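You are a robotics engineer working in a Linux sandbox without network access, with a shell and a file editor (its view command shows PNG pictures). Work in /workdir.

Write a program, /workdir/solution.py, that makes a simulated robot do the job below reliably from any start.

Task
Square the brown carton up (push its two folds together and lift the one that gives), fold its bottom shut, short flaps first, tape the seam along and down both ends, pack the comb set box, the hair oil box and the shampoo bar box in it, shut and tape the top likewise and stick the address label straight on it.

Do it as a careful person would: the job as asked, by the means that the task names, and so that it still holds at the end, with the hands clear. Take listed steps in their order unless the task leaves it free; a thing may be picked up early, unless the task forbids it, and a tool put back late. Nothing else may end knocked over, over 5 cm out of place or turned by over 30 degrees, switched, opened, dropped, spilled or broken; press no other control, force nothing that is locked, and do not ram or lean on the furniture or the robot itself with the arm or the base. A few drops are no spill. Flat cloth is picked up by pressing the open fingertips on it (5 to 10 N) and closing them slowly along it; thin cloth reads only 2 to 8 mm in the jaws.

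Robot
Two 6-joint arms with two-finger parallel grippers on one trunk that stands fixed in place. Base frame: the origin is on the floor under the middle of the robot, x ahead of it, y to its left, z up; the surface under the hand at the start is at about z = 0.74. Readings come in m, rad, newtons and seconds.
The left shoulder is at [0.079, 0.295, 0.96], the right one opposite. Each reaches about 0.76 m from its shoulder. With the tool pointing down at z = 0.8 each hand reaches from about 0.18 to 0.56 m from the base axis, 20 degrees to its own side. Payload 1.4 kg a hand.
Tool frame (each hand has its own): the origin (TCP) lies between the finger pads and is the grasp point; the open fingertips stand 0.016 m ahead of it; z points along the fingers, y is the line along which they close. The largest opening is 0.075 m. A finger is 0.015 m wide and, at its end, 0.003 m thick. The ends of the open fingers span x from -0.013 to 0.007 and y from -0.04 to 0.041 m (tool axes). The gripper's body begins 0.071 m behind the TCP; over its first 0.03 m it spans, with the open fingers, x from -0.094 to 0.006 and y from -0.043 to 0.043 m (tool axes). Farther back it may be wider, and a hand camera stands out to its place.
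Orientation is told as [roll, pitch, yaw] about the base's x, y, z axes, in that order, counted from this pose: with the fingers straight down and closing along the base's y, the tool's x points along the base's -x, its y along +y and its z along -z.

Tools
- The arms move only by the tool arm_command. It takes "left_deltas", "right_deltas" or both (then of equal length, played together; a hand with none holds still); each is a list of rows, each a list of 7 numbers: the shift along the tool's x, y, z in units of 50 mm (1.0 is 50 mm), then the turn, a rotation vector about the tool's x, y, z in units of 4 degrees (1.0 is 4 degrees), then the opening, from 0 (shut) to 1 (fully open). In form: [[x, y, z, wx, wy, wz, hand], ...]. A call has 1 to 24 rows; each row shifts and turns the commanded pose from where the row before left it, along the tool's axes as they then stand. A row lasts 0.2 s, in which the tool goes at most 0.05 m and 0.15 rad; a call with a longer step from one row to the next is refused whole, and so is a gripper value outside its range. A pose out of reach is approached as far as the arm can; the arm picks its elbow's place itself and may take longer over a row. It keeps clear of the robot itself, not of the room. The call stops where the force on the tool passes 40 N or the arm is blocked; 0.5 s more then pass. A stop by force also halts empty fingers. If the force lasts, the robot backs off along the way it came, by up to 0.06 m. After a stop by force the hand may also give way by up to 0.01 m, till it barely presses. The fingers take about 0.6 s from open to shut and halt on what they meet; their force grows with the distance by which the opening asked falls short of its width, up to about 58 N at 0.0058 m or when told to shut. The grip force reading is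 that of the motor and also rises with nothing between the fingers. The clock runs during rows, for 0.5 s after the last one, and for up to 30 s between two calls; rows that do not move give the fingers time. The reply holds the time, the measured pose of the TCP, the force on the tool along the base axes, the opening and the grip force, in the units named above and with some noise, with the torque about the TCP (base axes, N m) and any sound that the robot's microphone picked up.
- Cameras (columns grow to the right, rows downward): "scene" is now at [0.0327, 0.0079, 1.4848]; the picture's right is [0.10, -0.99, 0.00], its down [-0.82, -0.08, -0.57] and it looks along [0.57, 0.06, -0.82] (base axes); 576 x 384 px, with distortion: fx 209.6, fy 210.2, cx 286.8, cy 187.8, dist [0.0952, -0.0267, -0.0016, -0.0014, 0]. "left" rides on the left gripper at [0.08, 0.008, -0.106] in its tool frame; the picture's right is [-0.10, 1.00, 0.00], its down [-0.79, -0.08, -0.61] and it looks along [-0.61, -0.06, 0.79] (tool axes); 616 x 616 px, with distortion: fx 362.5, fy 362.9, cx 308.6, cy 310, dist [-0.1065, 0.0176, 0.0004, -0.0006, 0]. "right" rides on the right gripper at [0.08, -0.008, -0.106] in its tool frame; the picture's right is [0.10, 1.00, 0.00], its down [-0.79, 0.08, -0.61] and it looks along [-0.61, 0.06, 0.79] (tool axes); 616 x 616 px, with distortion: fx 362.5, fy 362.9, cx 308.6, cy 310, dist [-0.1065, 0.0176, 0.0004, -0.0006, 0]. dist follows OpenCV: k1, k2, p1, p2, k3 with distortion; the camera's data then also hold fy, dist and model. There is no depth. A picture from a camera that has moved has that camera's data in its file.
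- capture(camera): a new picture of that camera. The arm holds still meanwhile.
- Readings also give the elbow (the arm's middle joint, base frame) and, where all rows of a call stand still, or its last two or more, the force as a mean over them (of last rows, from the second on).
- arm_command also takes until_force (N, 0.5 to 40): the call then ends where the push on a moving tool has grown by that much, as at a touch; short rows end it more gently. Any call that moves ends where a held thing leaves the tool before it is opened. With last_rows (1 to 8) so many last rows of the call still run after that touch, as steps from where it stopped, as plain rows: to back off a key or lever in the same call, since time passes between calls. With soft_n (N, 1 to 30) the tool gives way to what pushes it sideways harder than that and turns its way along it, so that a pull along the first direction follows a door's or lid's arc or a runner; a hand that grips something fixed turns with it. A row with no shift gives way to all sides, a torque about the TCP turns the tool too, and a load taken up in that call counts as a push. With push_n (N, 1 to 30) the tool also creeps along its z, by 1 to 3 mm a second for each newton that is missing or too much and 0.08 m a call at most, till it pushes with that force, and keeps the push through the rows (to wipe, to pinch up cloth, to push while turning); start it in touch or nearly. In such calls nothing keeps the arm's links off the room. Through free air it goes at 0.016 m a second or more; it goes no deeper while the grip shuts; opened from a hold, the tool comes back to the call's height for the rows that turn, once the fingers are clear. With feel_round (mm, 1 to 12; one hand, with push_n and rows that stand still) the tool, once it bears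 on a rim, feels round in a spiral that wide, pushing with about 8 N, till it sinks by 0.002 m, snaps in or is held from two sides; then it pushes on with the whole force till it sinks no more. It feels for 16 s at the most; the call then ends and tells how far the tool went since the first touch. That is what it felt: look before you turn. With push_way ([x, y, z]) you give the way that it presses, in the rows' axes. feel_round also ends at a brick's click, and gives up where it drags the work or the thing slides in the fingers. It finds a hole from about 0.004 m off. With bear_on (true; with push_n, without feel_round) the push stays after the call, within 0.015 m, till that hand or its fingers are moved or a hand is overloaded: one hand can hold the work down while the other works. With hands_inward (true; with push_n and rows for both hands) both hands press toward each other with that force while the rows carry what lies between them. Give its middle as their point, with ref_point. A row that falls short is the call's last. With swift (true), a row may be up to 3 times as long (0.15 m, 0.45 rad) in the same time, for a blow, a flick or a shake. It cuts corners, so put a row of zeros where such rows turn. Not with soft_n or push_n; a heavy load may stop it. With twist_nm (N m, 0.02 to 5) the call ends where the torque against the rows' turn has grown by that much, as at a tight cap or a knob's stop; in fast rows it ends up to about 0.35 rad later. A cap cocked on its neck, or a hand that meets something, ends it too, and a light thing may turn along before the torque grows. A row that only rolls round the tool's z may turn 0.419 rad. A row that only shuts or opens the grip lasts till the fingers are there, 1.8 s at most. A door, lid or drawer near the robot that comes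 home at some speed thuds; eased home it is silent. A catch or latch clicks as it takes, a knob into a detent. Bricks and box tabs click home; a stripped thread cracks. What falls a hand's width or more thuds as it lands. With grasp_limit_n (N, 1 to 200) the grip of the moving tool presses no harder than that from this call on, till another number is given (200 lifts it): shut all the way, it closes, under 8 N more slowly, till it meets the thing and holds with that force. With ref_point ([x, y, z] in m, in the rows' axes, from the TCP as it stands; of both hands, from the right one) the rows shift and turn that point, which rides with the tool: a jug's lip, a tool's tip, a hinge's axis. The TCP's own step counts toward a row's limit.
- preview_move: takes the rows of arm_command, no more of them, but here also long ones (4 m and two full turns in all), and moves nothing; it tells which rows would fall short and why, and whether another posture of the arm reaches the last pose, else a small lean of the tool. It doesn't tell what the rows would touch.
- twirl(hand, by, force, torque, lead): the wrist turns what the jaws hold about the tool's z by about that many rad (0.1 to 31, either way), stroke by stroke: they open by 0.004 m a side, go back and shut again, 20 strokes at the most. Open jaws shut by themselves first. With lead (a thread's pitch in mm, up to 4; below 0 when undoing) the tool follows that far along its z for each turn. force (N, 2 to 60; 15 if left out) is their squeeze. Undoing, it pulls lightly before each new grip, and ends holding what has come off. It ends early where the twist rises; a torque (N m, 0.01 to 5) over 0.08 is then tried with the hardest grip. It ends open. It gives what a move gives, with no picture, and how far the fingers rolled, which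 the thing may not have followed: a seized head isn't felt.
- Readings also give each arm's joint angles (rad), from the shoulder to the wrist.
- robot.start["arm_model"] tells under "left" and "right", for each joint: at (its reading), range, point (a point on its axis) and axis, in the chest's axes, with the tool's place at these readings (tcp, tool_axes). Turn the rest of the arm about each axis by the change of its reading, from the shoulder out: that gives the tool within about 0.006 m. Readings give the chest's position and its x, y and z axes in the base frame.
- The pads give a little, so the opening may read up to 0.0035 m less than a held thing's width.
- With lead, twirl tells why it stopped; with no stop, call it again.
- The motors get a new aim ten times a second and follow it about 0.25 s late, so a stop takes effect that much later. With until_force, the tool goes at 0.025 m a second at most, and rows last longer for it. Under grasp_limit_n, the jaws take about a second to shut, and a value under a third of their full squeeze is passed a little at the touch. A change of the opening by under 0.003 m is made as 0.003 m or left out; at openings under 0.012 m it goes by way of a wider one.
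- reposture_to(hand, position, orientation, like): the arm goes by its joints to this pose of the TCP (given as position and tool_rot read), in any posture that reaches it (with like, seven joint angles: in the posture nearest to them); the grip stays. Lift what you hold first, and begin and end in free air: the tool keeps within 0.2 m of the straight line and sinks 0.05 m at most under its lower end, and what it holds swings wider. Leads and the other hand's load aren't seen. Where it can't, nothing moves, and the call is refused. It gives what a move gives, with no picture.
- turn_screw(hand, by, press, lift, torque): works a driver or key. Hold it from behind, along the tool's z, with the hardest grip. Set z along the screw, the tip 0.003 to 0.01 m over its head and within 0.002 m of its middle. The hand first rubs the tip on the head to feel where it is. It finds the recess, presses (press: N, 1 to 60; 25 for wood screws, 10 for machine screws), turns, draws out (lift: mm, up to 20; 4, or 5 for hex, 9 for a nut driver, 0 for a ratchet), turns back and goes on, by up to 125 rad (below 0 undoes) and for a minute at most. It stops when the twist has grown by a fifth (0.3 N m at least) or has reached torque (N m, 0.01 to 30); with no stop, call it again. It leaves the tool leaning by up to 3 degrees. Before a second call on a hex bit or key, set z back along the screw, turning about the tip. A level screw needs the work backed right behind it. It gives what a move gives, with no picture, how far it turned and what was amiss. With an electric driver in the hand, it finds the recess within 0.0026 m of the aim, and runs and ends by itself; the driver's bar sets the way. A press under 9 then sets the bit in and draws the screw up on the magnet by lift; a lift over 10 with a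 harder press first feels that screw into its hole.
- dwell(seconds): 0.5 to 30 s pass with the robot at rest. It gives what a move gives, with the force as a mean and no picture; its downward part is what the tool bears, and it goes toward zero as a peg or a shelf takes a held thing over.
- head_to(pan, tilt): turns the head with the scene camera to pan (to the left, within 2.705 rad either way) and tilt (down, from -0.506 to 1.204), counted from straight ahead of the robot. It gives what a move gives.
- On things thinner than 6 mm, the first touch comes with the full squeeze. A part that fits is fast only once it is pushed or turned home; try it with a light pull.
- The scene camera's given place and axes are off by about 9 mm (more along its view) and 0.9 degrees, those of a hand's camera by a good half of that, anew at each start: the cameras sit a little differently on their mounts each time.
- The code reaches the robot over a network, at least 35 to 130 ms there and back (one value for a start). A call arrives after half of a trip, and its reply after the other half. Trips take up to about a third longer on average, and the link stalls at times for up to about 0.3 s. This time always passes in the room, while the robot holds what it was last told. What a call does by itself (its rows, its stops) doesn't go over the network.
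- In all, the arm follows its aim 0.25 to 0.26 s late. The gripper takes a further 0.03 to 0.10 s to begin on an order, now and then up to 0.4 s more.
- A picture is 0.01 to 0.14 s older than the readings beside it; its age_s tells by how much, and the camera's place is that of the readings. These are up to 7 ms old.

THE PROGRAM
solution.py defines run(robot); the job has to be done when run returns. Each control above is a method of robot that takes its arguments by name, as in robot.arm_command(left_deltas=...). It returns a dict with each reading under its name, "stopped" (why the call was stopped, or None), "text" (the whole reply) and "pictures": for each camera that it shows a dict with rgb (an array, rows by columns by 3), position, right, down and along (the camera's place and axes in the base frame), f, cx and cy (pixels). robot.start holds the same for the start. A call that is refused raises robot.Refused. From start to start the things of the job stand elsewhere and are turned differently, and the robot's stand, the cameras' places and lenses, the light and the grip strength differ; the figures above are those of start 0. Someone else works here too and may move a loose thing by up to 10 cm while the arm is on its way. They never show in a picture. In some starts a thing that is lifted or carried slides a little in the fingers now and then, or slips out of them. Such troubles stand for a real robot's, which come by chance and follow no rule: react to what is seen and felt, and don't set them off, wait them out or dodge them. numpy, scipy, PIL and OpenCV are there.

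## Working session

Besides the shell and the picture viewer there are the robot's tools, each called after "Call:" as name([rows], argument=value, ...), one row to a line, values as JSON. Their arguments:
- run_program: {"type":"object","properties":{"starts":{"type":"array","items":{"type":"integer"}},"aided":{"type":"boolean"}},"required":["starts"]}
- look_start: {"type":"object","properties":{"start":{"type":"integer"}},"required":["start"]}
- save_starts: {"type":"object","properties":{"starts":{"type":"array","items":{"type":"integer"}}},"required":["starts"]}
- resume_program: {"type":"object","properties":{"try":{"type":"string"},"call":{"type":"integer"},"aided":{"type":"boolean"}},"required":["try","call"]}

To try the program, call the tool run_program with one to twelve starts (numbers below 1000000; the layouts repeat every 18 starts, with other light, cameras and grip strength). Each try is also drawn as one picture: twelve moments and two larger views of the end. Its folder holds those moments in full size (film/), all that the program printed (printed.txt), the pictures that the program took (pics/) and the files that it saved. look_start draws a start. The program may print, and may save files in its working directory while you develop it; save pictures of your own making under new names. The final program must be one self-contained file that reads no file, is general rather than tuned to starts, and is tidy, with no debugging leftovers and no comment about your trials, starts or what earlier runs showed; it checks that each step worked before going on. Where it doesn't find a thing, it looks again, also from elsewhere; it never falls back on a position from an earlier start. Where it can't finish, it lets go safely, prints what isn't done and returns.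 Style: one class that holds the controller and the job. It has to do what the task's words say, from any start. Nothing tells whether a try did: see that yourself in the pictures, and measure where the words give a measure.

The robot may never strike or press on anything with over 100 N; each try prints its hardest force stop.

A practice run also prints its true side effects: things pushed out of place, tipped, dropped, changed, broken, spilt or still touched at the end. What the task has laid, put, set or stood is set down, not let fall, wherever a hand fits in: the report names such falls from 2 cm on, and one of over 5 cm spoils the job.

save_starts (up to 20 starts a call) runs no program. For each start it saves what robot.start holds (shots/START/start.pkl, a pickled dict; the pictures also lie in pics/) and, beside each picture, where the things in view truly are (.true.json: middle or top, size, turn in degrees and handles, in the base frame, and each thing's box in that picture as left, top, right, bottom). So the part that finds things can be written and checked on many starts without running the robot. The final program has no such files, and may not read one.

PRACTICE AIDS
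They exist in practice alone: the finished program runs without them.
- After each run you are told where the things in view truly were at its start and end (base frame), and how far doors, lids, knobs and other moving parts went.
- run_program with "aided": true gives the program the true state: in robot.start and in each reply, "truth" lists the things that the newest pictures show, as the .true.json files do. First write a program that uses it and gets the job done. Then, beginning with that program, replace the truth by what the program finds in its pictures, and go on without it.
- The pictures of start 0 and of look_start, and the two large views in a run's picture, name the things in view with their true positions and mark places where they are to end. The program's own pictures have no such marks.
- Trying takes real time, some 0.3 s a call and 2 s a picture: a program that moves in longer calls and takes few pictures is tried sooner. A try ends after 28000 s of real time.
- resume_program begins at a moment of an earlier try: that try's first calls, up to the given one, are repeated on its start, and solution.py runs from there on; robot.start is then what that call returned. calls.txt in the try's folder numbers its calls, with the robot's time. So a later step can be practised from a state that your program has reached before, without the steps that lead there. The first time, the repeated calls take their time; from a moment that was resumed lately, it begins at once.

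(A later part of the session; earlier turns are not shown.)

```bash
cd /workdir; cat src/40_square.py src/45_flaps.py src/50_tape.py
```

```text
    # ------------------------------------------------------------------ moving the carton

    def slide(self, *place):
        if self.stance == "lying" and self.angle("corner") < 20:
            self.do(self.slide_flat, **self.around(*place, 0.04), along=(0, -0.09, 0.09), tilt=(14, 10, 30), lean=(10, -20, 35))
        else:
            self.do(self.slide_standing, **self.around(*place, 0.04), left=(0, -40, 60), right=(45, -40, 60))

    def slide_flat(self, x, y, yaw, along, tilt, lean):
        """Push the flat carton's two folds together and, so held, slide it to another place."""
        start, goal = self.place("carton"), on_table(x, y, yaw)
        places = [blend(start, goal, t) for t in (0.25, 0.5, 0.75, 1)]

        def fold(side, frame, gap=0.0, height=0.0025, force=0.0):
            point = (along, side * (LENGTH / 2 + 0.003 + gap) - WIDTH * (side < 0), height)
            return touch(frame, point, rot(X, -side * tilt) @ down(0, lean), -side * force * Y, finger=side)

        self.touched = ("carton",)
        self.sweep("carton", *places)
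        for h in HANDS:
            self.travel(h, fold(SIDE[h], start, 0.008, 0.07)[0], FULL_OPENING)
        self.glance("carton")
        self.both(lambda s: fold(s, start, 0.008, 0.02))
        self.settle(*HANDS)
        self.both(lambda s: [fold(s, start, 0.007), fold(s, start), fold(s, start, force=5)], 0.3)
        self.stand("carton", goal)
        self.both(lambda s: [fold(s, place, 0, 0.014, 6) for place in [start] + places] + [fold(s, goal, 0, 0.006, 6)], 0.4)
        self.both(lambda s: [fold(s, goal, 0, 0.006), fold(s, goal, 0.007, 0.007), fold(s, goal, 0.008, 0.06)], 0.6)

    @staticmethod
    def end_wall(side, frame, x, z, gap, force, lean, lift=0.0):
        """Waypoint with closed fingertips at one of the carton's end walls."""
        rotation = rot(Y, -lean) @ (rot(X, -45) @ down(-12) if side > 0 else rot(X, 34) @ down(-26))
        return touch(frame, (x, side * (LENGTH / 2 + 0.0035 + gap), z), rotation, (0, -side * force, lift))

    def clamp(self, wall):
        """Close in on the carton from both ends; wall(side, gap, force) gives the waypoints."""
        self.touched = ("carton",)
        for h in HANDS:
            self.travel(h, wall(SIDE[h], 0.035, 0)[0], 0.0)
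        self.glance("carton")
        self.both(lambda s: wall(s, 0.015, 0))
        self.settle(*HANDS)
        self.both(lambda s: wall(s, 0.002, 0), 0.3)
        self.both(lambda s: wall(s, 0.002, CLAMP), 0.5)

    def slide_standing(self, x, y, yaw, left, right):
        """Hold the carton between two fingertips and slide it to another place."""
        start, goal, height = self.place("carton"), on_table(x, y, yaw), self.rim()[2, 3] - TABLE - 0.03
        places = [blend(start, goal, t) for t in (0.25, 0.5, 0.75, 1)]

        def wall(side, gap, force, frame=start, up=0.0):
            return self.end_wall(side, frame, 0, height + up, gap, force, left if side > 0 else right)

        self.sweep("carton", *places)
        self.clamp(wall)
        self.stand("carton", goal)
        self.both(lambda s: [wall(s, 0.002, CLAMP, place, 0.003) for place in places]
                  + [wall(s, 0.002, CLAMP, goal), wall(s, 0.002, 0, goal)], 0.5)
        self.both(lambda s: wall(s, 0.035, 0, goal))

    # ------------------------------------------------------------------ squaring up

    def pin_lip(self, lip):
        """Press on the strip by which the lower layer stands out. Its height is felt against the table's."""
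        def press(x):
            self.move(left=lip(x, 0.005, 8), speed=0.25)
            return apply(self.tool("left"), TIP)[2] - TABLE

        table = press(-0.144)
        for x, rise in ((-0.131, 0.0075), (-0.128, 0.009), (-0.125, 0.006), (-0.122, 0.0105)):
            height = 0.01 if self.rehearsing else table + rise
            self.move(left=[shifted(self.aim["left"], 0.008 * Z), (lip(x - 0.013, height)[0], 0 * Z)], speed=0.5)
            self.settle("left", tolerance=0.0008)
            self.move(left=lip(x, height), speed=0.25)
            if 0.0012 < press(x) - table < 0.0052 or self.rehearsing:
                return
        raise Failed("the lower layer is not under the finger")

    def open_up(self, to, along, tilt, lean, pitch, swing):
        """Pin the lower layer, push the right fold towards the left one and lift it.

        Then, with the fingers astride that fold, hold the walls well past square, so that they spring back to square.
        """
        carton, start = self.place("carton"), self.angle("corner")

        def lip(x, z, force=0.0):
            return touch(carton, (x, -0.02, z), tool_axes(rot(Y, pitch) @ rot(Z, -swing) @ X, Y), -force * Z)

        def fold(angle, gap=0.0, up=0.0):
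            point = (along, -LENGTH / 2 - gap, up) + rot(X, -angle) @ (-0.157 * Y)
            return touch(carton, point, rot(X, tilt) @ down(0, lean), finger=-1)

        def astride(angle, force=0.0, gap=0.0, up=0.0):
            over = 0.072 - 0.013 * np.tan(np.radians(angle - 90)) - gap
            point = (along, over - LENGTH / 2, 0.007 + up) + rot(X, -angle) @ (-WIDTH * Y)
            return touch(carton, point, rot(X, 10) @ down(0, min(lean, 25)), -force * Z, finger=1)

        self.touched = ("carton",)
        if start < 75:
            start *= start > 10
            self.travel("left", lip(-0.147, 0.04)[0], 0.0)
            self.travel("right", fold(start, 0.023, 0.07)[0], FULL_OPENING)
            self.glance("carton")
            self.move(lip(-0.144, 0.012), fold(start, 0.023, 0.02))
            self.settle(*HANDS)
            self.pin_lip(lip)
            self.move(right=[fold(start, 0.022, 0.004), fold(start, 0.007, 0.004)], speed=0.25)
            self.move(right=[fold(a) for a in (5, 12, 25, 45, 60, 75, 90, 100) if a > start], speed=0.4)
            self.bend(corner=100)
            self.move(right=[astride(100), astride(100, 4)], speed=0.4)
            self.move(left=[lip(-0.14, 0.018), lip(-0.15, 0.04)])
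        else:
            self.travel("right", astride(start, 0, 0.012, 0.05)[0], FULL_OPENING)
            self.glance("carton")
            self.move(right=[astride(start, 0, 0.012, 0.003), astride(start), astride(start, 4)], speed=0.4)
        self.move(right=[astride(a, f) for a, f in zip(np.linspace(self.angle("corner"), to, 5)[1:], (4, 3, 2, 1))], speed=0.4)
        self.bend(corner=to)
        self.sweep("carton", carton)
        self.wait(15)
        self.bend(corner=SPRING * to)
        self.move(right=[astride(a, 0, 0, 0.002) for a in np.linspace(to, 100, 4)] + [astride(85, 0, 0, 0.01), astride(85, 0, 0.01, 0.05)], speed=0.4)

    # ------------------------------------------------------------------ turning the carton

    def stand_up(self, x, y, yaw, swing):
        """Take the lying carton by its uppermost bottom flap and stand it on its top flaps."""
        start, goal = self.place("carton") @ pose(0.135 * X), on_table(x, y, yaw) @ pose(-0.0865 * X)
        stages = [(start, 16, 0), (blend(start, goal, 0.2), 25, 0.02), (goal, 50, 0.02), (goal, 70, 0.015)]

        def flap(foot, turn, slope, back=0.0, up=0.0):
            hinge = foot @ pose(rot(Y, turn) @ (-0.185, 0, 0.1715) + up * Z, rot(Y, slope))
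            return hinge @ pose(-(0.062 + back) * X, rot(Y, -90) @ down(90) @ rot(Y, -swing))

        self.touched = ("carton",)
        self.sweep("carton", *[foot @ pose(up * Z, rot(Y, turn)) @ pose(-0.135 * X) for foot, turn, up in stages])
        self.travel("right", flap(start, 0, 16, 0.05), FULL_OPENING)
        self.glance("carton")
        self.settle("right")
        self.move(right=flap(start, 0, 16), speed=0.5)
        self.settle("right")
        self.grip("right", 0.0, 30)
        self.stance = "upside down"
        self.stand("carton", on_table(x, y, yaw))
        self.move(right=[flap(foot, turn, turn, up=up) for foot, turn, up in stages], speed=0.6)
        self.move(right=[(flap(goal, 70, 70), -2 * Z), flap(goal, 80, 72), flap(goal, 90, 74), 0 * Z], speed=0.4)
        self.grip("right", 0.05)
        self.move(right=[flap(goal, 90, 68, 0.015), flap(goal, 90, 55, 0.02, 0.05), flap(goal, 90, 50, 0.02, 0.08)])

    def turn_over(self, x, y, yaw):
        """Hold the carton between two fingertips, near its closed end, and roll it away onto that end."""
        start, goal, height = self.place("carton"), on_table(x, y, yaw), self.rim()[2, 3] - TABLE
        held = np.array([-0.066, 0, 0.164])
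        stages = [(10, .05, 0), (20, .01, 0), (32, -.03, 0), (42, -.03, 1), (52, -.03, 1), (62, -.03, 1), (72, -.03, 0),
                  (81, -.03, 0), (90, -.03, 0), (90.1, .01, 0), (91, .01, 1.5), (100, .01, 1.5), (110, .01, 1.5),
                  (120, .01, 1.5), (130, .01, 1.5), (140, 0, 0), (150, -.02, 0), (165, -.05, 0), (180, -.0865, 0)]

        def rolled(turn, pivot):
            return pose(pivot * X, rot(Y, turn)) @ pose((-0.0865, 0, -height * (turn > 90)))

        def wall(side, gap, force, frame=start, point=held, turn=0, press=0):
            lean = 0 if side > 0 else np.interp(turn, (90, 180), (50, 15))
            return self.end_wall(side, frame, point[0], point[2], gap, force, lean, -press)

        turning, end = [blend(start, goal, t) for t in (0.25, 0.5, 0.75, 1)], apply(rolled(180, -0.0865), held)
        self.sweep("carton", *turning, *[goal @ rolled(turn, pivot) for turn, pivot, _ in stages[::2]])
        self.clamp(wall)
        self.stance = "upright"
        self.bend(near=0, left=0, far=0, right=0)
        self.stand("carton", goal)
        self.both(lambda s: [wall(s, 0.002, CLAMP, place, held + 0.004 * Z) for place in turning], 0.5)
        self.both(lambda s: [wall(s, 0.002, CLAMP, goal, apply(rolled(turn, pivot), held), turn, press)
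                             for turn, pivot, press in stages] + [wall(s, 0.002, 0, goal, end, 180)], 0.5)
        self.both(lambda s: wall(s, 0.03, 0, goal, end + 0.01 * Z, 180))

    # ------------------------------------------------------------------ folding the flaps

    def hinge(self, name, angle):
        """Frame on a flap's crease: z runs along the flap as it stands at an angle, x towards its inner side."""
        frame, size = self.parts("carton")[(ANGLES[name] - ANGLES["near"]) * (2 if self.stance == "upright" else 3)]
        return frame @ pose(size[2] / 2 * Z, rot(Y, angle))

    def on_flap(self, name, angle, rotation, force, along, radius, off):
        """Waypoint with closed fingertips on the outside of a flap; the rotation is in the carton's axes."""
        hinge = self.hinge(name, angle)
        return tip_at(apply(hinge, (-off, along, radius)), self.place("carton")[:3, :3] @ rotation), force * hinge[:3, 0]

    def bend_flap(self, name, to, along, tilt):
        """Pinch a flap and bend it in, bearing down so that the carton stays put. A new crease is stiff."""
        hand, side, start = "right" if name in HANDS else "left", 1 if name in ("near", "right") else -1, self.angle(name)

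        def pinch(angle, back=0.0):
            return self.hinge(name, angle) @ pose((0, side * along, 0.063), rot(X, -side * tilt) @ down(-90 * side)) @ pose(-back * Z)

        self.touched = ("carton",)
        self.travel(hand, pinch(start, 0.05), 0.05)
        self.glance("carton")
        self.settle(hand)
        self.move(**{hand: pinch(start)}, speed=0.6)
        self.settle(hand)
        self.move(**{hand: 0.015})
        self.grip(hand, 0.0, 30)
        self.check(0.001 < self.width(hand) < 0.007, f"the {name} flap is not between the fingers")
        angles = np.linspace(start, to, 7)
        self.follow(hand, [[-5 * Z]] + [[pinch(a) for a in angles[i:i + 2]] for i in (1, 3, 5)], 0.025, f"the {name} flap jams", 0.6)
        self.wait(5 if to > 60 else 1)
        self.bend(**{name: 0.56 * to})
        self.move(**{hand: [pinch(0.75 * to), (pinch(0.57 * to), 0 * Z)]})
        self.grip(hand, 0.03)
        self.move(**{hand: pinch(0.57 * to, 0.06)})

    def shut_near(self, tilt):
        """Push both short flaps deep into the carton, so that they spring back to level, and bend the near flap in.

        Where packed things stop the right short flap, the right hand holds it down till the near flap lies on it.
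        """
        packed = self.stance == "upright"
        deepest = {1: 156, -1: 118 if packed else 156}

        def flap(side, angle, force=0.0, x=0.0, radius=0.065, off=0.005):
            rotation = rot(Y, -np.interp(angle, (0, 90), (22, 12))) @ down(-90 * side, np.interp(angle, (90, 156), (35, 16)))
            return self.on_flap(HANDS[side < 0], angle, rotation, force, side * x, radius, off)

        def leave(side):
            return [flap(side, a) for a in (135, 120, 105, 90, 70, 50)] + [flap(side, 10, 0, 0, 0.1, 0.03)]

        self.touched = ("carton",)
        for h in HANDS:
            self.travel(h, flap(SIDE[h], 10, 0, 0, 0.1, 0.03)[0], 0.0)
        self.glance("carton")
        self.both(lambda s: flap(s, 10, off=0.01))
        self.settle(*HANDS)
        self.both(lambda s: [flap(s, min(a, deepest[s]), min(a / 30, 4)) for a in np.linspace(30, 156, 10)], 0.6)
        self.wait(8)
        self.bend(left=96, right=92 if packed else 96)
        self.move(leave(1), [flap(-1, 105, 2), flap(-1, 98, 2, 0.03)] if packed else leave(-1))
        self.bend_flap("near", 80, 0.106, tilt)
        if packed:
            self.move(right=[(shifted(self.aim["right"], 0.01 * Z), 0 * Z), shifted(self.aim["right"], (0, -0.02, 0.1))], speed=0.6)

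    def shut_far(self, tilt, lean):
        """Bend the far flap in while the right hand presses the near one flat, out of the other hand's way."""
        start = self.angle("near")

        def press(angle, force=0.0, off=0.0):
            return self.on_flap("near", angle, rot(Y, -lean) @ down(90, lean), force, -0.07, 0.055, 0.003 + off)

        self.touched = ("carton",)
        self.travel("right", shifted(press(start, off=0.015)[0], 0.04 * Z), 0.0)
        self.glance("carton")
        self.move(right=press(start, off=0.012))
        self.move(right=[press(a, f) for a, f in zip(np.linspace(start, 90, 5), (0, 2, 4, 5, 6))], speed=0.5)
        self.bend(near=90)
        self.bend_flap("far", 80, 0.106, tilt)
        self.bend(near=50)
        self.move(right=[press(90), press(70), press(48), press(48, off=0.02), shifted(press(48, off=0.02)[0], 0.04 * Z)], speed=0.6)

    # ------------------------------------------------------------------ taking and setting down

    def hold(self, hand, name):
        """Note that a hand holds a thing, as both now stand; with None, that it holds nothing."""
        self.held[hand], self.load[hand], self.working_point[hand] = name, (0.0, TIP), TIP
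        self.carried[hand] = np.zeros((0, 4))
        if name:
            self.grasp[hand] = grasp = inverse(self.aim[hand]) @ self.place(name)
            if name == "gun":
                balls = GUN_BALLS
                self.load[hand], self.working_point[hand] = (GUN_WEIGHT, apply(grasp, GUN_CENTRE)), apply(grasp, ROLLER)
            else:
                points = edge_points(solids(self.parts(name))[1], 0.04)[1]
                balls = np.column_stack([points, np.full(len(points), 0.001)])
            self.carried[hand] = np.column_stack([apply(grasp, balls[:, :3]), balls[:, 3]])

    def bringing(self, hand, place):
        """The tool pose that has what the hand holds at a place."""
        return place @ inverse(self.grasp[hand])

    def take_gun(self, yaw, lean):
        """Grip the lying gun by its handle, with the camera towards its end (yaw 0) or its head (yaw 180)."""
        def handle(up=0.0):
            return self.place("gun") @ pose((-0.06, -0.018, 0.022 + up), down(yaw, lean))

        self.touched = ("gun",)
        self.travel("right", handle(0.06), 0.055)
        self.glance("gun")
        self.move(right=handle(0.045))
        self.settle("right")
        self.move(right=handle(), speed=0.5)
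        self.settle("right")
        self.move(right=0.03)
        self.grip("right", 0.0)
        self.check(0.012 < self.width("right") < 0.028, "the gun's handle is not in the fingers")
        self.hold("right", "gun")
        self.move(right=[handle(0.025), handle(0.06)], speed=0.4)

    def lay_gun(self, x, y, yaw):
        """Lay the gun down on its side."""
        place = on_table(x, y, yaw)
        goal = self.bringing("right", place)
        self.touched = ("gun",)
        self.travel("right", shifted(goal, 0.06 * Z))
        self.move(right=shifted(goal, 0.025 * Z), speed=0.7)
        self.settle("right", tolerance=0.003)
        self.move(right=shifted(goal, 0.002 * Z), speed=0.3)
        self.hold("right", None)
        self.stand("gun", place)
        self.move(right=goal, speed=0.3)
        self.grip("right", 0.05)
        self.move(right=shifted(goal, 0.08 * Z))

    def turn_gun(self, x, y, yaw, lean):
        """Lay the gun down where the hand can grip it the other way round."""
        self.take_gun(0, lean)
        self.lay_gun(x, y, yaw)
        if self.rehearsing:
            self.take_gun(180, -15)

    # ------------------------------------------------------------------ taping

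    def tape_seam(self, midway, slope):
        """Roll the tape up the right end, along the seam and down the left end, and cut it; the left hand holds."""
        rim, roll, hold = self.rim(), 6.5, 12.0

        def gun(y, z, slope, along=0.0, up=0.0):
            rotation = np.column_stack([-Z, -Y, -X]) @ rot(Z, 98 - slope)
            return self.bringing("right", rim @ pose((0, y, z) - rotation @ ROLLER, rotation)), rim[:3, :3] @ (0, along, up)

        def on_seam(z, force=0.0, against=0.0):
            return touch(rim, (0, 0.075, 0.003 + z), down(-90, 27), (0, against, -force))

        def beside(z, force=0.0, against=0.0):
            return touch(rim, (0.062, 0.01, 0.002 + z), rot((-0.64, 0.77, 0), 47) @ down(-60), (0, against, -force))

        self.touched = ("carton",)
        self.travel("left", on_seam(0.085)[0], FULL_OPENING)
        self.glance("carton")
        self.move(left=on_seam(0.06))
        self.settle("left")
        self.move(left=[on_seam(0.04, 3), on_seam(0.02, 7), (*on_seam(0, hold), 0.06)], speed=0.5)
        self.travel("right", gun(-0.17, 0.03, 90)[0])
        self.move(right=gun(-0.15, -0.05, 90))
        self.settle("right")
        self.sounds = ""
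        self.move(right=gun(-0.135, -0.05, 90), speed=0.2)
        self.move(on_seam(0, hold, -0.65 * roll), gun(-0.135, -0.05, 90, roll), 0.5)
        self.move(right=gun(-0.135, -0.004, 90, roll), speed=0.2)
        self.move(on_seam(0, hold), gun(-0.135, -0.004, 90, 0.5), 0.5)
        self.move(right=[gun(-0.134, 0.014, 88), gun(-0.116, 0.018, 86)], speed=0.4)
        self.move(right=[gun(-0.116, 0.013, 86, 0, -roll), gun(midway, 0.013, slope, 1, -roll)], speed=0.3)
        self.bend(near=90, far=90, left=92, right=92)
        self.move(left=[on_seam(0), shifted(on_seam(0.03)[0], 0.01 * rim[:3, 1]), (*beside(0.025), 0.0), beside(0.01)])
        self.move(left=beside(0), speed=0.3)
        self.move(left=beside(0, hold))
        self.move(right=[gun(0.03, 0.013, 58, 1, -roll), gun(0.112, 0.013, 44, 1, -roll)], speed=0.3)
        self.move(right=[gun(0.116, 0.013, 43), gun(0.137, 0.012, 42), gun(0.14, -0.018, 41), gun(0.135, -0.018, 41)], speed=0.4)
        self.move(beside(0, hold, 0.55 * roll), gun(0.135, -0.018, 41, -roll, -1), 0.5)
        self.move(right=gun(0.135, -0.055, 41, -roll, -1), speed=0.2)
        self.sounds = ""
        for slope in (56, 62, 68):
            self.move(right=gun(0.123 + max(0.012, -0.0275 * np.cos(np.radians(slope + 63))), -0.055, slope, -4), speed=0.3)
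            if "snap" in self.sounds:
                break
        self.move(beside(0, hold), gun(0.141, -0.05, slope), 0.5)
        self.move(right=[gun(0.16, -0.05, slope), gun(0.16, 0.05, slope)])
        self.move(left=[beside(0), beside(0.025)])
```

```bash
cd /workdir; cat src/55_pack.py src/60_job.py; cat tmp/g5.py; cat dev.py; cat exp/all.py; cat tmp/dry.py; cat tmp/ob.py
```

```text
    # ------------------------------------------------------------------ packing

    def box_frame(self, name):
        """A frame on a box's top, with y along it and x away from the robot."""
        width, _, height = BOXES[name]
        x, y, _, _, _, yaw = self.things[name]
        return on_table(x, y, wrapped(yaw, 180)) @ pose(height * Z), width

    def draw_box(self, name, by, pitch):
        """Hook the fingertips behind a box and draw it out from under the label."""
        def hook(x, z, force=(0, 0, 0)):
            top, width = self.box_frame(name)
            return touch(top, (width / 2 + x, 0, z), rot(Y, pitch) @ tool_axes(X, Y), force)

        self.touched = (name, "label", "feeder")
        self.travel("left", hook(-0.025, 0.025)[0], 0.0)
        self.glance(name)
        self.settle("left")
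        self.move(left=[hook(0.008, 0.004), hook(0.013, -0.004), -3 * Z, hook(0.013 - by, -0.004, (-2, 0, -3)), 0 * Z], speed=0.3)
        self.move(left=hook(-by, 0.02))
        self.stand(name, shifted(self.place(name), -(by - 0.005) * self.box_frame(name)[0][:3, 0]))

    def take_box(self, name, along, lean):
        """Grip a box lightly across its width and lift it."""
        width, _, height = BOXES[name]

        def top(up):
            return touch(self.box_frame(name)[0], (0, along, up), down(-90, lean))[0]

        self.touched = (name,)
        self.travel("left", top(0.04), width + 0.012)
        self.glance(name)
        self.move(left=top(0.012), speed=0.7)
        self.settle("left")
        self.move(left=top(-DEPTH[name]), speed=0.5)
        self.settle("left")
        self.move(left=width + 0.006)
        self.grip("left", 0.0, 9)
        self.check(abs(self.width("left") - width) < 0.007, f"the {name} is not in the fingers")
        self.hold("left", name)
        self.move(left=top(0.05), speed=0.6)

    def stow_box(self, name):
        """Lower a box to the carton's floor and, unless it is the last, push it to a long wall."""
        carton, (width, _, height), side = self.place("carton"), BOXES[name], WALL[name]
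        x, y, floor = 0.012 * side - 0.002 * (side == 0), -0.032, 0.008

        def box(up, x=x):
            lean = np.interp(up, (0.06, 0.19), (3 + 250 * x, 16))
            turn = rot(Z, 0 if self.grasp["left"][0, 1] > 0 else 180)
            return self.bringing("left", carton @ pose((x, y, floor + up), rot(Y, -lean)) @ pose(height / 2 * Z, turn))

        def tips(x, z):
            return touch(carton, (x, y, floor + z), rot(Y, -5 - 250 * x) @ down(-90, 16))

        self.touched = ("carton", name)
        self.travel("left", box(0.21))
        self.settle("left")
        self.move(left=[box(0.16), box(0.11), box(0.06), box(0.04)], speed=0.7)
        self.move(left=box(0.002), speed=0.3)
        self.check(self.width("left") > width - 0.007, f"the {name} has left the fingers")
        self.grip("left", width + 0.007)
        self.hold("left", None)
        self.put(name, carton @ pose((side * (0.082 - width / 2), y, floor + height / 2)))
        self.move(left=box(DEPTH[name] + 0.012), speed=0.6)
        if side:
            behind = x - side * (width / 2 + 0.014)
            self.move(left=[0.0, tips(behind, height + 0.012), tips(behind, 0.012)], speed=0.6)
            self.move(left=tips(side * (0.079 - width), 0.012), speed=0.4)
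            self.move(left=[tips(side * 0.015, 0.015), tips(0, 0.07)], speed=0.7)
        self.move(left=[box(0.06, 0), box(0.13, 0), box(0.2, 0)])

    # ------------------------------------------------------------------ labelling

    def take_label(self, pitch, swing):
        """Pinch the label's free end and peel it off the feeder."""
        def pinch(x, z=0.0):
            return touch(self.place("label"), (x, 0, z), rot(Z, swing) @ rot(Y, pitch) @ tool_axes(X, Y))[0]

        self.touched = ("label", "feeder")
        self.travel("left", pinch(-0.075, 0.008), 0.03)
        self.glance("label")
        self.settle("left")
        self.move(left=pinch(-0.043), speed=0.3)
        self.settle("left")
        self.move(left=0.012)
        self.grip("left", 0.0)
        self.hold("left", "label")
        self.move(left=[pinch(-0.043, 0.008), pinch(-0.04, 0.025), pinch(-0.04, 0.06), pinch(-0.06, 0.1)], speed=0.4)

    def lay_label(self):
        """Lay the label along the seam, half over the tape, and dab it on with the other hand."""
        rim = self.rim()

        def end(y, z, tip):
            return self.bringing("left", rim @ pose((0.035, y, 0.002 + z), rot(Z, -90) @ rot(Y, tip)) @ pose(0.043 * X))

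        def dab(y, z=0.0, force=0.0):
            return touch(rim, (0.035, y, 0.002 + z), down(40, 20), -force * Z)

        self.touched = ("carton", "label")
        self.travel("left", end(0.035, 0.075, 0))
        self.settle("left")
        self.move(left=[end(0.03, 0.05, 0), end(0.036, 0.03, 2), end(0.041, 0.012, 5), end(0.043, 0.004, 7)], speed=0.3)
        leaving = [end(0.05, 0.004, 7), end(0.07, 0.004, 7), end(0.1, 0.02, 7)]
        self.hold("left", None)
        self.put("label", rim @ pose((0.035, 0, 0.004), rot(Z, -90)))
        self.travel("right", dab(-0.045, 0.03)[0], 0.0)
        for y in (-0.045, -0.02):
            self.move(right=[dab(y, 0.01), dab(y), dab(y, 0, 5), dab(y, 0, 5), dab(y), dab(y, 0.01)], speed=0.5)
        self.move(right=[dab(-0.01, 0.01), dab(-0.01), dab(-0.01, 0, 5)], speed=0.5)
        self.move(left=[0.012] + leaving, speed=0.2)
        self.travel("left", self.lookout("left", rim[:3, 3]), FULL_OPENING)
        self.move(right=[dab(-0.01), dab(-0.01, 0.012)], speed=0.5)
        for y in (0.02, 0.045):
            self.move(right=[dab(y, 0.012), dab(y), dab(y, 0, 5), dab(y, 0, 5), dab(y), dab(y, 0.012)], speed=0.5)
        self.move(right=dab(0.045, 0.04))

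    # ------------------------------------------------------------------ the job

    def back_off(self):
        """After trouble: stop pushing, let go of the carton and lift the hands off it."""
        for h in HANDS:
            with contextlib.suppress(Failed):
                if self.held[h] and self.width(h) < 0.004 and self.held[h] != "label":
                    self.hold(h, None)
                self.move(**{h: (self.tool(h), 0 * Z)})
                if not self.held[h] and self.opening[h] < self.width(h) - 0.001:
                    self.grip(h, min(self.width(h) + 0.02, FULL_OPENING))
                if self.aim[h][2, 3] < 1.05:
                    self.move(**{h: shifted(self.aim[h] @ pose(-0.03 * Z), 0.02 * Z)}, speed=0.5)

    def until(self, done, what, step, name="carton"):
        """Try a step, looking at the result each time, till it is done."""
        for attempt in range(TRIES):
            if done():
                return
            try:
                step(attempt)
            except Failed as trouble:
                print(f"Trouble in trying to {what}: {trouble}.")
                self.back_off()
            self.observe(name)
        self.check(done(), f"could not {what}")

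    def square_up(self):
        settings = {"along": (-0.042, -0.09, 0.05), "tilt": (25, 10, 30), "lean": (28, 0, 40), "pitch": (48, 44, 61), "swing": (10, 0, 35)}
        held = []

        def whole(**values):
            self.open_up(133, **values)
            self.withdraw(self.centre("carton"))
            self.stand_up(*STATIONS["upside down"], 35)

        def attempt(_):
            corner = self.angle("corner")
            to = np.clip(held[-1] * 90 / corner, held[-1] + 3, 146) if held and corner > 70 else 133
            if corner < 20:
                self.make_room(whole, STATIONS["squaring"], **settings)
            self.do(functools.partial(self.open_up, to), **settings)
            held.append(to)

        self.until(lambda: self.angle("corner") > 86, "square the carton up", attempt)

    def stand_on_top(self):
        def attempt(_):
            self.do(self.stand_up, **self.around(*STATIONS["upside down"], 0.5), swing=(30, 10, 60))

        self.until(lambda: self.stance == "upside down", "stand the carton on its top", attempt)

    def shut(self):
        """Fold the four upper flaps in, the short ones first."""
        start, short = STATIONS[self.stance], {"along": (0.01, 0, 0.02), "tilt": (28, 18, 34)}
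        near, far = {"tilt": (76, 68, 85)}, {"tilt": (70, 40, 85), "lean": (15, 10, 28)}

        def whole(along, tilt, near_tilt, far_tilt, lean):
            for step, *values in ((self.bend_flap, "left", 46, along, tilt), (self.bend_flap, "right", 46, along, tilt),
                                  (self.shut_near, near_tilt), (self.shut_far, far_tilt, lean)):
                step(*values)
                self.withdraw(self.centre("carton"))

        def crease(name, _):
            self.work(functools.partial(self.bend_flap, name, 46), start, **short)
            self.creased.add(name)

        self.creased = set()
        self.make_room(whole, start, **short, near_tilt=near["tilt"], far_tilt=far["tilt"], lean=far["lean"])
        for name in HANDS:
            self.until(lambda: name in self.creased, f"bend the {name} flap", functools.partial(crease, name))
        self.until(lambda: min(self.angle("left"), self.angle("right")) > 55 and self.angle("near") > 30, "fold the short flaps",
                   lambda _: self.work(self.shut_near, start, **near))
        self.until(lambda: self.angle("far") > 30, "fold the far flap", lambda _: self.work(self.shut_far, start, **far))

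    def fetch_gun(self):
        """Get the gun into the right hand, head towards the camera."""
        take = functools.partial(self.take_gun, 180, -15)
        self.observe("gun")
        self.gun_home = self.gun_home or tuple(self.things["gun"][[0, 1, 5]])
        if self.plan(take)[0] > 1.5:
            self.do(self.turn_gun, **self.around(*STATIONS["gun"]), lean=(5, -15, 25))
            self.observe("gun")
        self.do(take)

    def tape(self):
        slopes = {"midway": (-0.045, -0.07, -0.03), "slope": (89, 84, 100)}

        def armed(**values):
            self.grasp["right"] = inverse(pose((-0.06, -0.018, 0.022), down(180, -15)))
            self.put("gun", self.aim["right"] @ self.grasp["right"])
            self.hold("right", "gun")
            self.tape_seam(**values)

        def attempt(_):
            if not self.held["right"]:
                self.make_room(armed, STATIONS["taping"], **slopes)
                self.fetch_gun()
                self.spot = tuple(self.things["gun"][[0, 1, 5]])
            self.do(self.tape_seam, **slopes)
            self.withdraw(self.centre("carton"))
            self.do(self.lay_gun, **self.around(*self.spot, 0.3))

        self.until(lambda: min(self.angle("near"), self.angle("far")) > 80, "tape the seam", attempt)

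    def turn_upright(self):
        self.until(lambda: self.stance == "upright", "turn the carton over",
                   lambda _: self.do(self.turn_over, **self.around(*STATIONS["turning"], 0.6)))

    def pack(self, name):
        def both_steps(**values):
            self.take_box(name, **values)
            self.stow_box(name)

        def drawn(by, pitch, **values):
            self.draw_box(name, by, pitch)
            self.take_box(name, **values)

        hook = {"by": (0.05, 0.035, 0.06), "pitch": (45, 35, 60)}
        settings = {"along": (0, -0.015, 0.015), "lean": (16, 6, 24)}
        self.observe(name)
        if self.plan(functools.partial(self.take_box, name), **settings)[0] > self.plan(drawn, **hook, **settings)[0] + 0.5:
            self.do(functools.partial(self.draw_box, name), **hook)
            self.observe(name)
        self.work(both_steps, STATIONS["packing"], **settings)
        self.withdraw(self.centre("carton"))
        del self.things[name]

    def return_gun(self):
        self.observe("gun")

        def back(lean, **place):
            self.take_gun(0, lean)
            self.lay_gun(**place)

        self.do(back, lean=(5, -15, 25), **self.around(*self.gun_home, 0.1))
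        self.observe("gun")

    def label(self):
        def both_steps(**values):
            self.take_label(**values)
            self.lay_label()

        self.observe("label")
        self.work(both_steps, STATIONS["taping"], pitch=(25, 18, 40), swing=(0, -50, 50))
        self.withdraw(self.centre("carton"))

    def stages(self):
        return [self.square_up, self.stand_on_top, self.shut, self.tape, self.turn_upright,
                *[functools.partial(self.pack, name) for name in BOXES], self.shut, self.tape, self.return_gun, self.label]
from ob import *
import time
def truth(l,c):
    d={k:float(v) for k,v in re.findall(r'\b([bflr][bt])=(-?\d+)',l)}
    ks=('fb','lb','bb','rb') if c.stance=='upside down' else ('bt','lt','ft','rt')
    return np.array([d.get(k,0) for k in ks])
def edge_scores(c,name,V,angles):
    """mean contrast across the flap's free edges"""
    k=(ANGLES[name]-7)*(2 if c.stance=='upright' else 3)+1;P=c.parts('carton');span=P[k][1][1]
    others=solids(P[:k]+P[k+1:]+sum(c.obstacles('carton').values(),[]))
    local=np.array([(0,y*span,FLAP) for y in np.linspace(-.45,.45,14)]+[(0,s*span/2,z) for s in(-1,1) for z in(.045,.06,.075)]);along=np.array([Y]*14+[Z]*6)
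    H=[c.hinge(name,a) for a in angles]
    pts=np.vstack([apply(h,local) for h in H]);nxt=np.vstack([apply(h,local+.004*along) for h in H]);S=0;N=0
    for v in V:
        px=c.project(v,pts);t=c.project(v,nxt)-px;n=t[:,::-1]*(1,-1)/(np.linalg.norm(t,axis=1,keepdims=True)+1e-9)
        o=v['frame'][:3,3];d=np.linalg.norm(pts-o,axis=1)
        r=1 if v['camera']=='scene' else 3
        rgb,clear=c.sample(v,px[:,None]+np.arange(-r-1,r+2)[:,None]*n[:,None])
        vis=clear.all(1)&(first_hit(o,(pts-o)/d[:,None],*others)>d-.01)
        L=np.log(rgb.sum(2)+30);g=np.abs(L[:,2:]-L[:,:-2]).max(1)
        S=S+(vis*(np.minimum(g,CAP)/CAP-BASE)).reshape(len(angles),-1).sum(1);N=N+vis.reshape(len(angles),-1).sum(1)
    return S,N
CAP,BASE=.2,.4
if __name__=='__main__':
  A=np.arange(-20,113,2.);out=[]
  for run in ('070_start16','070_start0','070_start10','070_start3','070_start14','072_start13'):
    last=None
    for call,l in seen(run):
        if 'TRUE' not in l: continue
        try: c,V,before=obs(run,call)
        except Exception as e: continue
        if c.stance=='lying': continue
        T=truth(l,c);key=(tuple((T/4).round()),round(c.things['carton'][5]/5))
        if key==last: continue
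        last=key;got=c.things['carton'][7:].copy();c.things['carton'][7:]=T
        row=[]
        for i,name in enumerate(('near','left','far','right')):
            S,N=edge_scores(c,name,V,A);j=S.argmax();near=np.abs(A-T[i])<=6
            out.append((T[i],got[i],A[j],S[near].max(),S[np.abs(A-T[i])>14].max()))
            row.append(f"{T[i]:3.0f}/{got[i]:3.0f}/{A[j]:3.0f} {out[-1][3]:4.1f}|{out[-1][4]:4.1f}")
        if max(max(abs(o[0]-o[1]),abs(o[0]-o[2])) for o in out[-4:])>12: print(run[4:],call,f"{c.things['carton'][5]:3.0f}",'   '.join(row))
  o=np.array(out);print(len(o),'silhouette bad',(abs(o[:,0]-o[:,1])>12).sum(),'edge bad',(abs(o[:,0]-o[:,2])>12).sum(),'open only',((abs(o[:,0]-o[:,2])>12)&(o[:,0]<80)).sum())

# ---- development wrapper: logging, marks
import pickle, time, os, sys, traceback
np.set_printoptions(precision=3, suppress=True, linewidth=220, legacy='1.25')
LOG=open('log.txt','w',buffering=1)
def print(*a):
    LOG.write(' '.join(map(str,a))+'\n')
def nm(f): return getattr(f,'__name__',None) or f.func.__name__+str(tuple(round(a,3) if isinstance(a,float) else a for a in f.args))
def caller(skip=('judge','move','travel','both','sweep','stand','play','call','wait','grip','settle','dwell','follow')):
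    f=sys._getframe(2)
    while f.f_code.co_name in skip: f=f.f_back
    return f'{f.f_code.co_name}+{f.f_lineno-f.f_code.co_firstlineno}'
TRUE={'carton':'brown carton','label':'address label','gun':'red tape gun'}
class Dev(CartonPacker):
    where={}
    def __init__(s, robot):
        s.n=0; s.pic=0; s.truth={}; s.cpu=time.process_time(); s.stage=0
        if 'RESUME' in globals():
            s.robot=robot; s.state=robot.start
            s.restore(RESUME); s.pic=0
        else: super().__init__(robot)
    def call(s,name,**k):
        if s.rehearsing: return s.state
        r=super().call(name,**k); s.n+=1
        if name=='capture': s.pic+=1
        if r['stopped'] or 'out of reach' in r['text']: print(f'   #{s.n} STOP',caller(),str(r['stopped'])[:150],[l[:170] for l in r['text'].split('\n') if 'out of reach' in l],{h:(np.linalg.norm(s.command[h][:3,3]-s.reading(h)[:3,3]).round(3)) for h in HANDS})
        for l in r['text'].split('\n'):
            if l.startswith('heard'): print(f'     ~#{s.n}',caller(),l[:90])
        if r.get('truth'): s.truth.update({x['name']:{**x,'call':s.n} for x in r['truth']})
        return r
    def play(s,rows):
        super().play(rows)
        w=caller()
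        if not w.startswith(('withdraw','survey')): print(f'       .#{s.n}',w,*[f"{h[0]} miss {(s.miss(h)*1e3).round(0)} F {felt(s,h)}{torque(s,h) if 'follow' in w or 'bend' in w else ''} w {s.width(h)*1e3:.0f}" for h in rows])
    def strain(s,w,m,c):
        if s.tolerated==np.inf and max(0,1-m/c)**2>s.strains.get(w,0): s.where[w]=caller()
        super().strain(w,m,c)
    def top(c): return ' '.join(f"{'-'.join(k) if isinstance(k,tuple) else k}={v:.1f}@{c.where.get(k)}" for k,v in sorted(c.strains.items(),key=lambda t:-t[1]) if v>.15)
    def do(s,step,**k):
        st,v=s.plan(step,**k)
        print(f" DO #{s.n} {nm(step)} {st:.2f}",*[f'{a}={b:.3g}' for a,b in v.items()],s.top())
        s.check(st<MOST_STRAIN,'there is no room for it');step(**v)
    def told(s,name):
        t=s.truth.get(TRUE.get(name,name));x=s.things[name]
        out=f'{x[:2]} {x[5]:.1f} '+(str(x[6:].round(0)) if name=='carton' else '')
        if not t or t['call']<s.n-3: return out+' (no truth)'
        c=np.array(t['centre'][:2]);yaw=t['yaw']+(0 if name=='gun' else 90)
        if name=='carton':
            T=s.truth;W=[v['now'] if 'back' not in n else 180-v['now'] for n,v in T.items() if n.endswith('wall') and v['call']>=s.n-3]
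            if s.stance!='lying': c=min((c+k*(rot(Z,yaw)@X)[:2]*.085 for k in(1,-1)),key=lambda p:np.linalg.norm(p-x[:2]))
            out+=f" TRUE W={W[0] if W else -1:.0f} "+' '.join(sorted(f"{''.join(w[0] for w in n.split()[2:4])}={v['now']:.0f}" for n,v in T.items() if n.endswith('flap') and abs(v['now'])>.5))
        return out+f" off {((x[:2]-c)*1e3).round(0)} {wrapped(x[5]-yaw,180):.1f} tilt {t['tilt']}"
    def locate(s,name,views):
        s.q=super().locate(name,views);s.qs.append(round(s.q,2));s.views=views;return s.q
    def dump(s,name):
        pickle.dump(({k:getattr(s,k) for k in('things','fixtures','errors','table_corner','stance','table_colour','held','colours')},s.before,[{k:v for k,v in w.items() if k not in('rgb','valid','clear')} for w in s.views],s.pic),open(f'obs_{s.n}.pkl','wb'))
    def observe(s,name):
        if s.rehearsing: return super().observe(name)
        s.qs=[];s.before=s.things[name]
        try: super().observe(name)
        finally:
            print(f'  SEE #{s.n} p{s.pic} {name} q',s.qs,s.told(name))
            if s.qs: s.dump(name)
    def glance(s,name):
        if s.rehearsing: return
        s.qs=[];s.before=s.things[name]
        try: super().glance(name)
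        finally: print(f'    glance #{s.n} p{s.pic} {name} q',s.qs,s.told(name));s.dump(name)
    def mark(s,name):
        d={k:v for k,v in s.__dict__.items() if k not in('robot','cpu','views') and not callable(v)}; d['state']={k:v for k,v in s.state.items() if k!='pictures'}
        pickle.dump(d,open(f'mark_{name}.pkl','wb')); print(f'=== MARK {name} at call {s.n} t={s.state["time_s"]:.0f} cpu={time.process_time()-s.cpu:.0f}')
    def restore(s,what):
        run_,name=what.split()
        s.__dict__.update(pickle.load(open(f'/workdir/runs/{run_}/mark_{name}.pkl','rb')))
def felt(c,h):
    """force that the working point exerts, from the springs' deflection"""
    q=c.joints_for(h,c.reading(h))[0];qc=c.joints_for(h,c.command[h])[0]
    tau=(qc-q)*JOINT_STIFFNESS-c.torques(h,q,(c.load[h][0]*Z,c.load[h][1]))
    J=np.column_stack([c.torques(h,q,(e,c.working_point[h])) for e in np.eye(3)]);w=1/(JOINT_FRICTION*JOINT_STIFFNESS)
    return np.linalg.lstsq(J*w[:,None],tau*w,rcond=None)[0].round(0)
def torque(c,h):
    q=c.joints_for(h,c.reading(h))[0];qc=c.joints_for(h,c.command[h])[0];f,P,A=c.links(h,q)
    return ' T '+str(np.linalg.solve(np.hstack([np.cross(A,f[:3,3]-P),A]),(qc-q)*JOINT_STIFFNESS)[3:].round(2))
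def job(c,last=99):
    if 'RESUME' not in globals():
        c.survey();print({n:round(q[0],2) for n,q in c.seen.items()},np.round(c.leaflet,2),list(c.fixtures));c.mark(0)
    for i,st in enumerate(c.stages()):
        if c.stage<=i<last: st();c.stage=i+1;c.mark(i+1)
def run(robot):
    try: experiment(Dev(robot))
    except Failed as e: print('FAILED',e)
    except Exception: print('CRASH',traceback.format_exc())
def resync(c,run_,call):
    c.__dict__.update(pickle.load(open(f'/workdir/runs/{run_}/obs_{call}.pkl','rb'))[0]);c.state=c.robot.start;c.n=call
    for h in HANDS: c.command[h]=c.reading(h);c.aim[h]=c.tool(h);c.drag[h]=np.zeros(6);c.push[h]=np.zeros(3);c.opening[h]=c.width(h);c.regain_command(h)
def experiment(c): job(c)
# offline run of the whole job on the model: python3 tmp/dry.py layouts [stages]
import sys,json,glob,pickle,time,os;sys.path.insert(0,'/workdir')
from lib import *
np.set_printoptions(precision=3,suppress=True,linewidth=220,legacy='1.25')
def nm(f): return getattr(f,'__name__',None) or f.func.__name__+str(tuple(round(a,3) if isinstance(a,float) else a for a in f.args))
def top(c): return ' '.join(f"{'-'.join(k) if isinstance(k,tuple) else k}={v:.1f}@{c.where.get(k)}" for k,v in sorted(c.strains.items(),key=lambda t:-t[1]) if v>.15)
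class Dry(CartonPacker):
    quiet=.5
    def call(s,*a,**k): return s.state
    def play(s,rows):
        for h in rows: s.opening[h],s.push[h],s.aim[h]=rows[h][-1]
    where={}
    def strain(s,w,m,c):
        if s.tolerated==np.inf and max(0,1-m/c)**2>s.strains.get(w,0):
            f=sys._getframe(1)
            while f.f_code.co_name in('judge','move','travel','both','sweep','follow','stand'): f=f.f_back
            s.where[w]=f'{f.f_code.co_name}+{f.f_lineno-f.f_code.co_firstlineno}'
        super().strain(w,m,c)
    def way(s,h,goal,op):
        t=time.time();r=super().way(h,goal,op)
        if r is None or time.time()-t>3:
            f=sys._getframe(2);P=[s.aim[h]]+list(s.by_joints(h,s.motor_angles(h,s.aim[h]),s.motor_angles(h,goal)));B=[s.balls(h,p,op) for p in P];o=HANDS[h=='left'];o=s.balls(o,s.aim[o],s.opening[o])
            G={'arms':[s.gap_between(b,o)-.012 for b in B],'body':[s.body_gap(h,p,b) for p,b in zip(P,B)],**{n:[(distances(b[0],*solids(x))-b[1][:,None]).min() for b in B] for n,x in s.obstacles().items()}}
            print('   NO WAY' if r is None else '   slow way',h,f'{f.f_code.co_name}+{f.f_lineno-f.f_code.co_firstlineno}',{k:np.array([g[0],min(g),g[-1]]) for k,g in G.items() if min(g)<.025},round(s.reach(h,[s.aim[h]]),2),round(s.reach(h,[goal]),2),f'{time.time()-t:.0f}s')
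        return r
    def settle(s,*a,**k): pass
    def miss(s,h): return 0*Z
    def tool(s,h): return s.aim[h]
    def pin_lip(s,lip):
        with contextlib.suppress(Failed) if not s.rehearsing else contextlib.nullcontext(): super().pin_lip(lip)
    def check(s,c,m):
        if 'fingers' not in m: super().check(c,m)
    def observe(s,n): s.withdraw(s.centre(n))
    def glance(s,n): pass
    def back_off(s): raise Failed('gave up')
    def do(s,step,**k):
        t=time.time();st,v=s.plan(step,**k)
        if st<s.quiet and 'slide' in nm(step): print('   slide',np.array([v['x'],v['y'],v['yaw']]))
        if st>=s.quiet: print(f"   {nm(step)} {st:.2f}",{a:round(b,3 if abs(b)<1 else 0) for a,b in v.items()},top(s),f'{time.time()-t:.0f}s')
        step(**v)
    def station(s,step,start,**k):
        t=time.time();r=super().station(step,start,**k)
        if r[0]>=s.quiet: print(f'     station {nm(step)} {r[0]:.2f}',np.array(r[1]),top(s),f'{time.time()-t:.0f}s')
        return r
def layout(n):
    class R: start=pickle.load(open(f'/workdir/shots/{n}/start.pkl','rb'))
    c=Dry(R);f=sorted(glob.glob(f'/workdir/tmp/lay_{n}.pkl'))
    if f:
        d=pickle.load(open(f[0],'rb'));c.__dict__.update({k:d[k] for k in('things','fixtures','errors','table_corner')})
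    else:
        T={t['name']:t for f in glob.glob(f'/workdir/shots/{n}/pics/*.true.json') for t in json.load(open(f))['things']}
        b=T['brown carton'];c.things['carton']=np.r_[b['centre'][:2],TABLE,0,0,b['yaw']+90,2,0,0,0,0];C=c.place('carton')
        g=T.get('red tape gun',dict(centre=apply(C,(0,-.37,0)),yaw=b['yaw']+90));c.things['gun']=np.r_[g['centre'][:2],TABLE,0,0,g['yaw']]
        for k in[*BOXES,'label']: t=T[k if k!='label' else 'address label'];c.things[k]=np.r_[t['centre'],0,0,t['yaw']+90]
        c.note_feeder();c.table_corner=pose((0,0,0))@C@pose((-.19,.48,0))
        c.fixtures['table']=c.table_corner @ pose((1, -1, -0.1)), (2.02, 2, 0.2);c.fixtures['wall']=c.table_corner @ pose((0, 0.1, 0)), (4, 0.2, 2)
        c.fixtures['leaflet']=C@pose((.29,-.19,0),rot(Y,18))@pose((.04,0,.1425)),(.09,.44,.285)
    for h in HANDS: c.aim[h]=c.true_pose(h,np.radians(REST))
    return c
if __name__=='__main__':
    for n in map(int,sys.argv[1].split(',')):
        c=layout(n);print('LAYOUT',n,c.things['carton'][[0,1,5]],'gun',c.things['gun'][[0,1,5]]);t=time.time()
        if len(sys.argv)>3: c.quiet=float(sys.argv[3])
        try:
            for st in c.stages()[:int(sys.argv[2]) if len(sys.argv)>2 else None]: st()
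        except Failed as e: print('   FAILED in',nm(st),e)
        print(f'   {time.time()-t:.0f}s')
# saved observations of a run: c,views,before = obs(run,call)
import sys;sys.path.insert(0,'/workdir/tmp')
from sv import *
import re
def obs(run,call):
    d=f'/workdir/runs/{run}';A,before,V0,last=pickle.load(open(f'{d}/obs_{call}.pkl','rb'));n=int(run.split('start')[1])
    class R_: start=pickle.load(open(f'/workdir/shots/{n%18}/start.pkl','rb'))
    c=CartonPacker(R_);m=pickle.load(open(sorted(glob.glob(d+'/mark_*.pkl'))[0],'rb'));c.mount=m['mount'];c.chest=m['chest'];c.__dict__.update(A)
    fs=sorted([f for f in glob.glob(d+'/pics/*.png') if '/000_' not in f],key=lambda f:int(f.split('/')[-1].split('_')[0]))
    V=[{**c.as_view(v['camera'],load(f)),**v} for v,f in zip(V0,fs[last-len(V0):last])]
    return c,V,before
def seen(run,name='carton',kind='SEE'):
    return [(int(re.search(r'#(\d+)',l)[1]),l.strip()) for l in open(f'/workdir/runs/{run}/log.txt') if l.strip().startswith(kind) and f' {name} q' in l and 'q []' not in l]
def show(c,V,names=None,w=420,cols=3):
    ims=[cv2.resize(overlay(c,v,names),(w,w*v['rgb'].shape[0]//v['rgb'].shape[1]),interpolation=cv2.INTER_AREA) for v in V]
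    ims=[np.pad(i,((0,w-len(i)),(0,0),(0,0))) for i in ims];ims+=[ims[0]*0]*(-len(ims)%cols)
    cv2.imwrite('/workdir/tmp/m.png',np.vstack([np.hstack(ims[i:i+cols]) for i in range(0,len(ims),cols)])[...,::-1])
def surveyed(run):
    d=f'/workdir/runs/{run}';n=int(run.split('start')[1])
    class R_: start=pickle.load(open(f'/workdir/shots/{n%18}/start.pkl','rb'))
    c=CartonPacker(R_);m=pickle.load(open(d+'/mark_0.pkl','rb'));c.__dict__.update({k:m[k] for k in('mount','chest','things','fixtures','errors','table_corner','table_colour')})
    fs=sorted([f for f in glob.glob(d+'/pics/*.png') if '/000_' not in f],key=lambda f:int(f.split('/')[-1].split('_')[0]))[:m['pic']];V=[]
    for f in fs:
        v=c.as_view(f.split('_')[-1][:-4],load(f));q=v.get('q',V and V[-1].get('q'));v['arms']={h:(q,.075) for h in HANDS};V.append(v)
    return c,V
```

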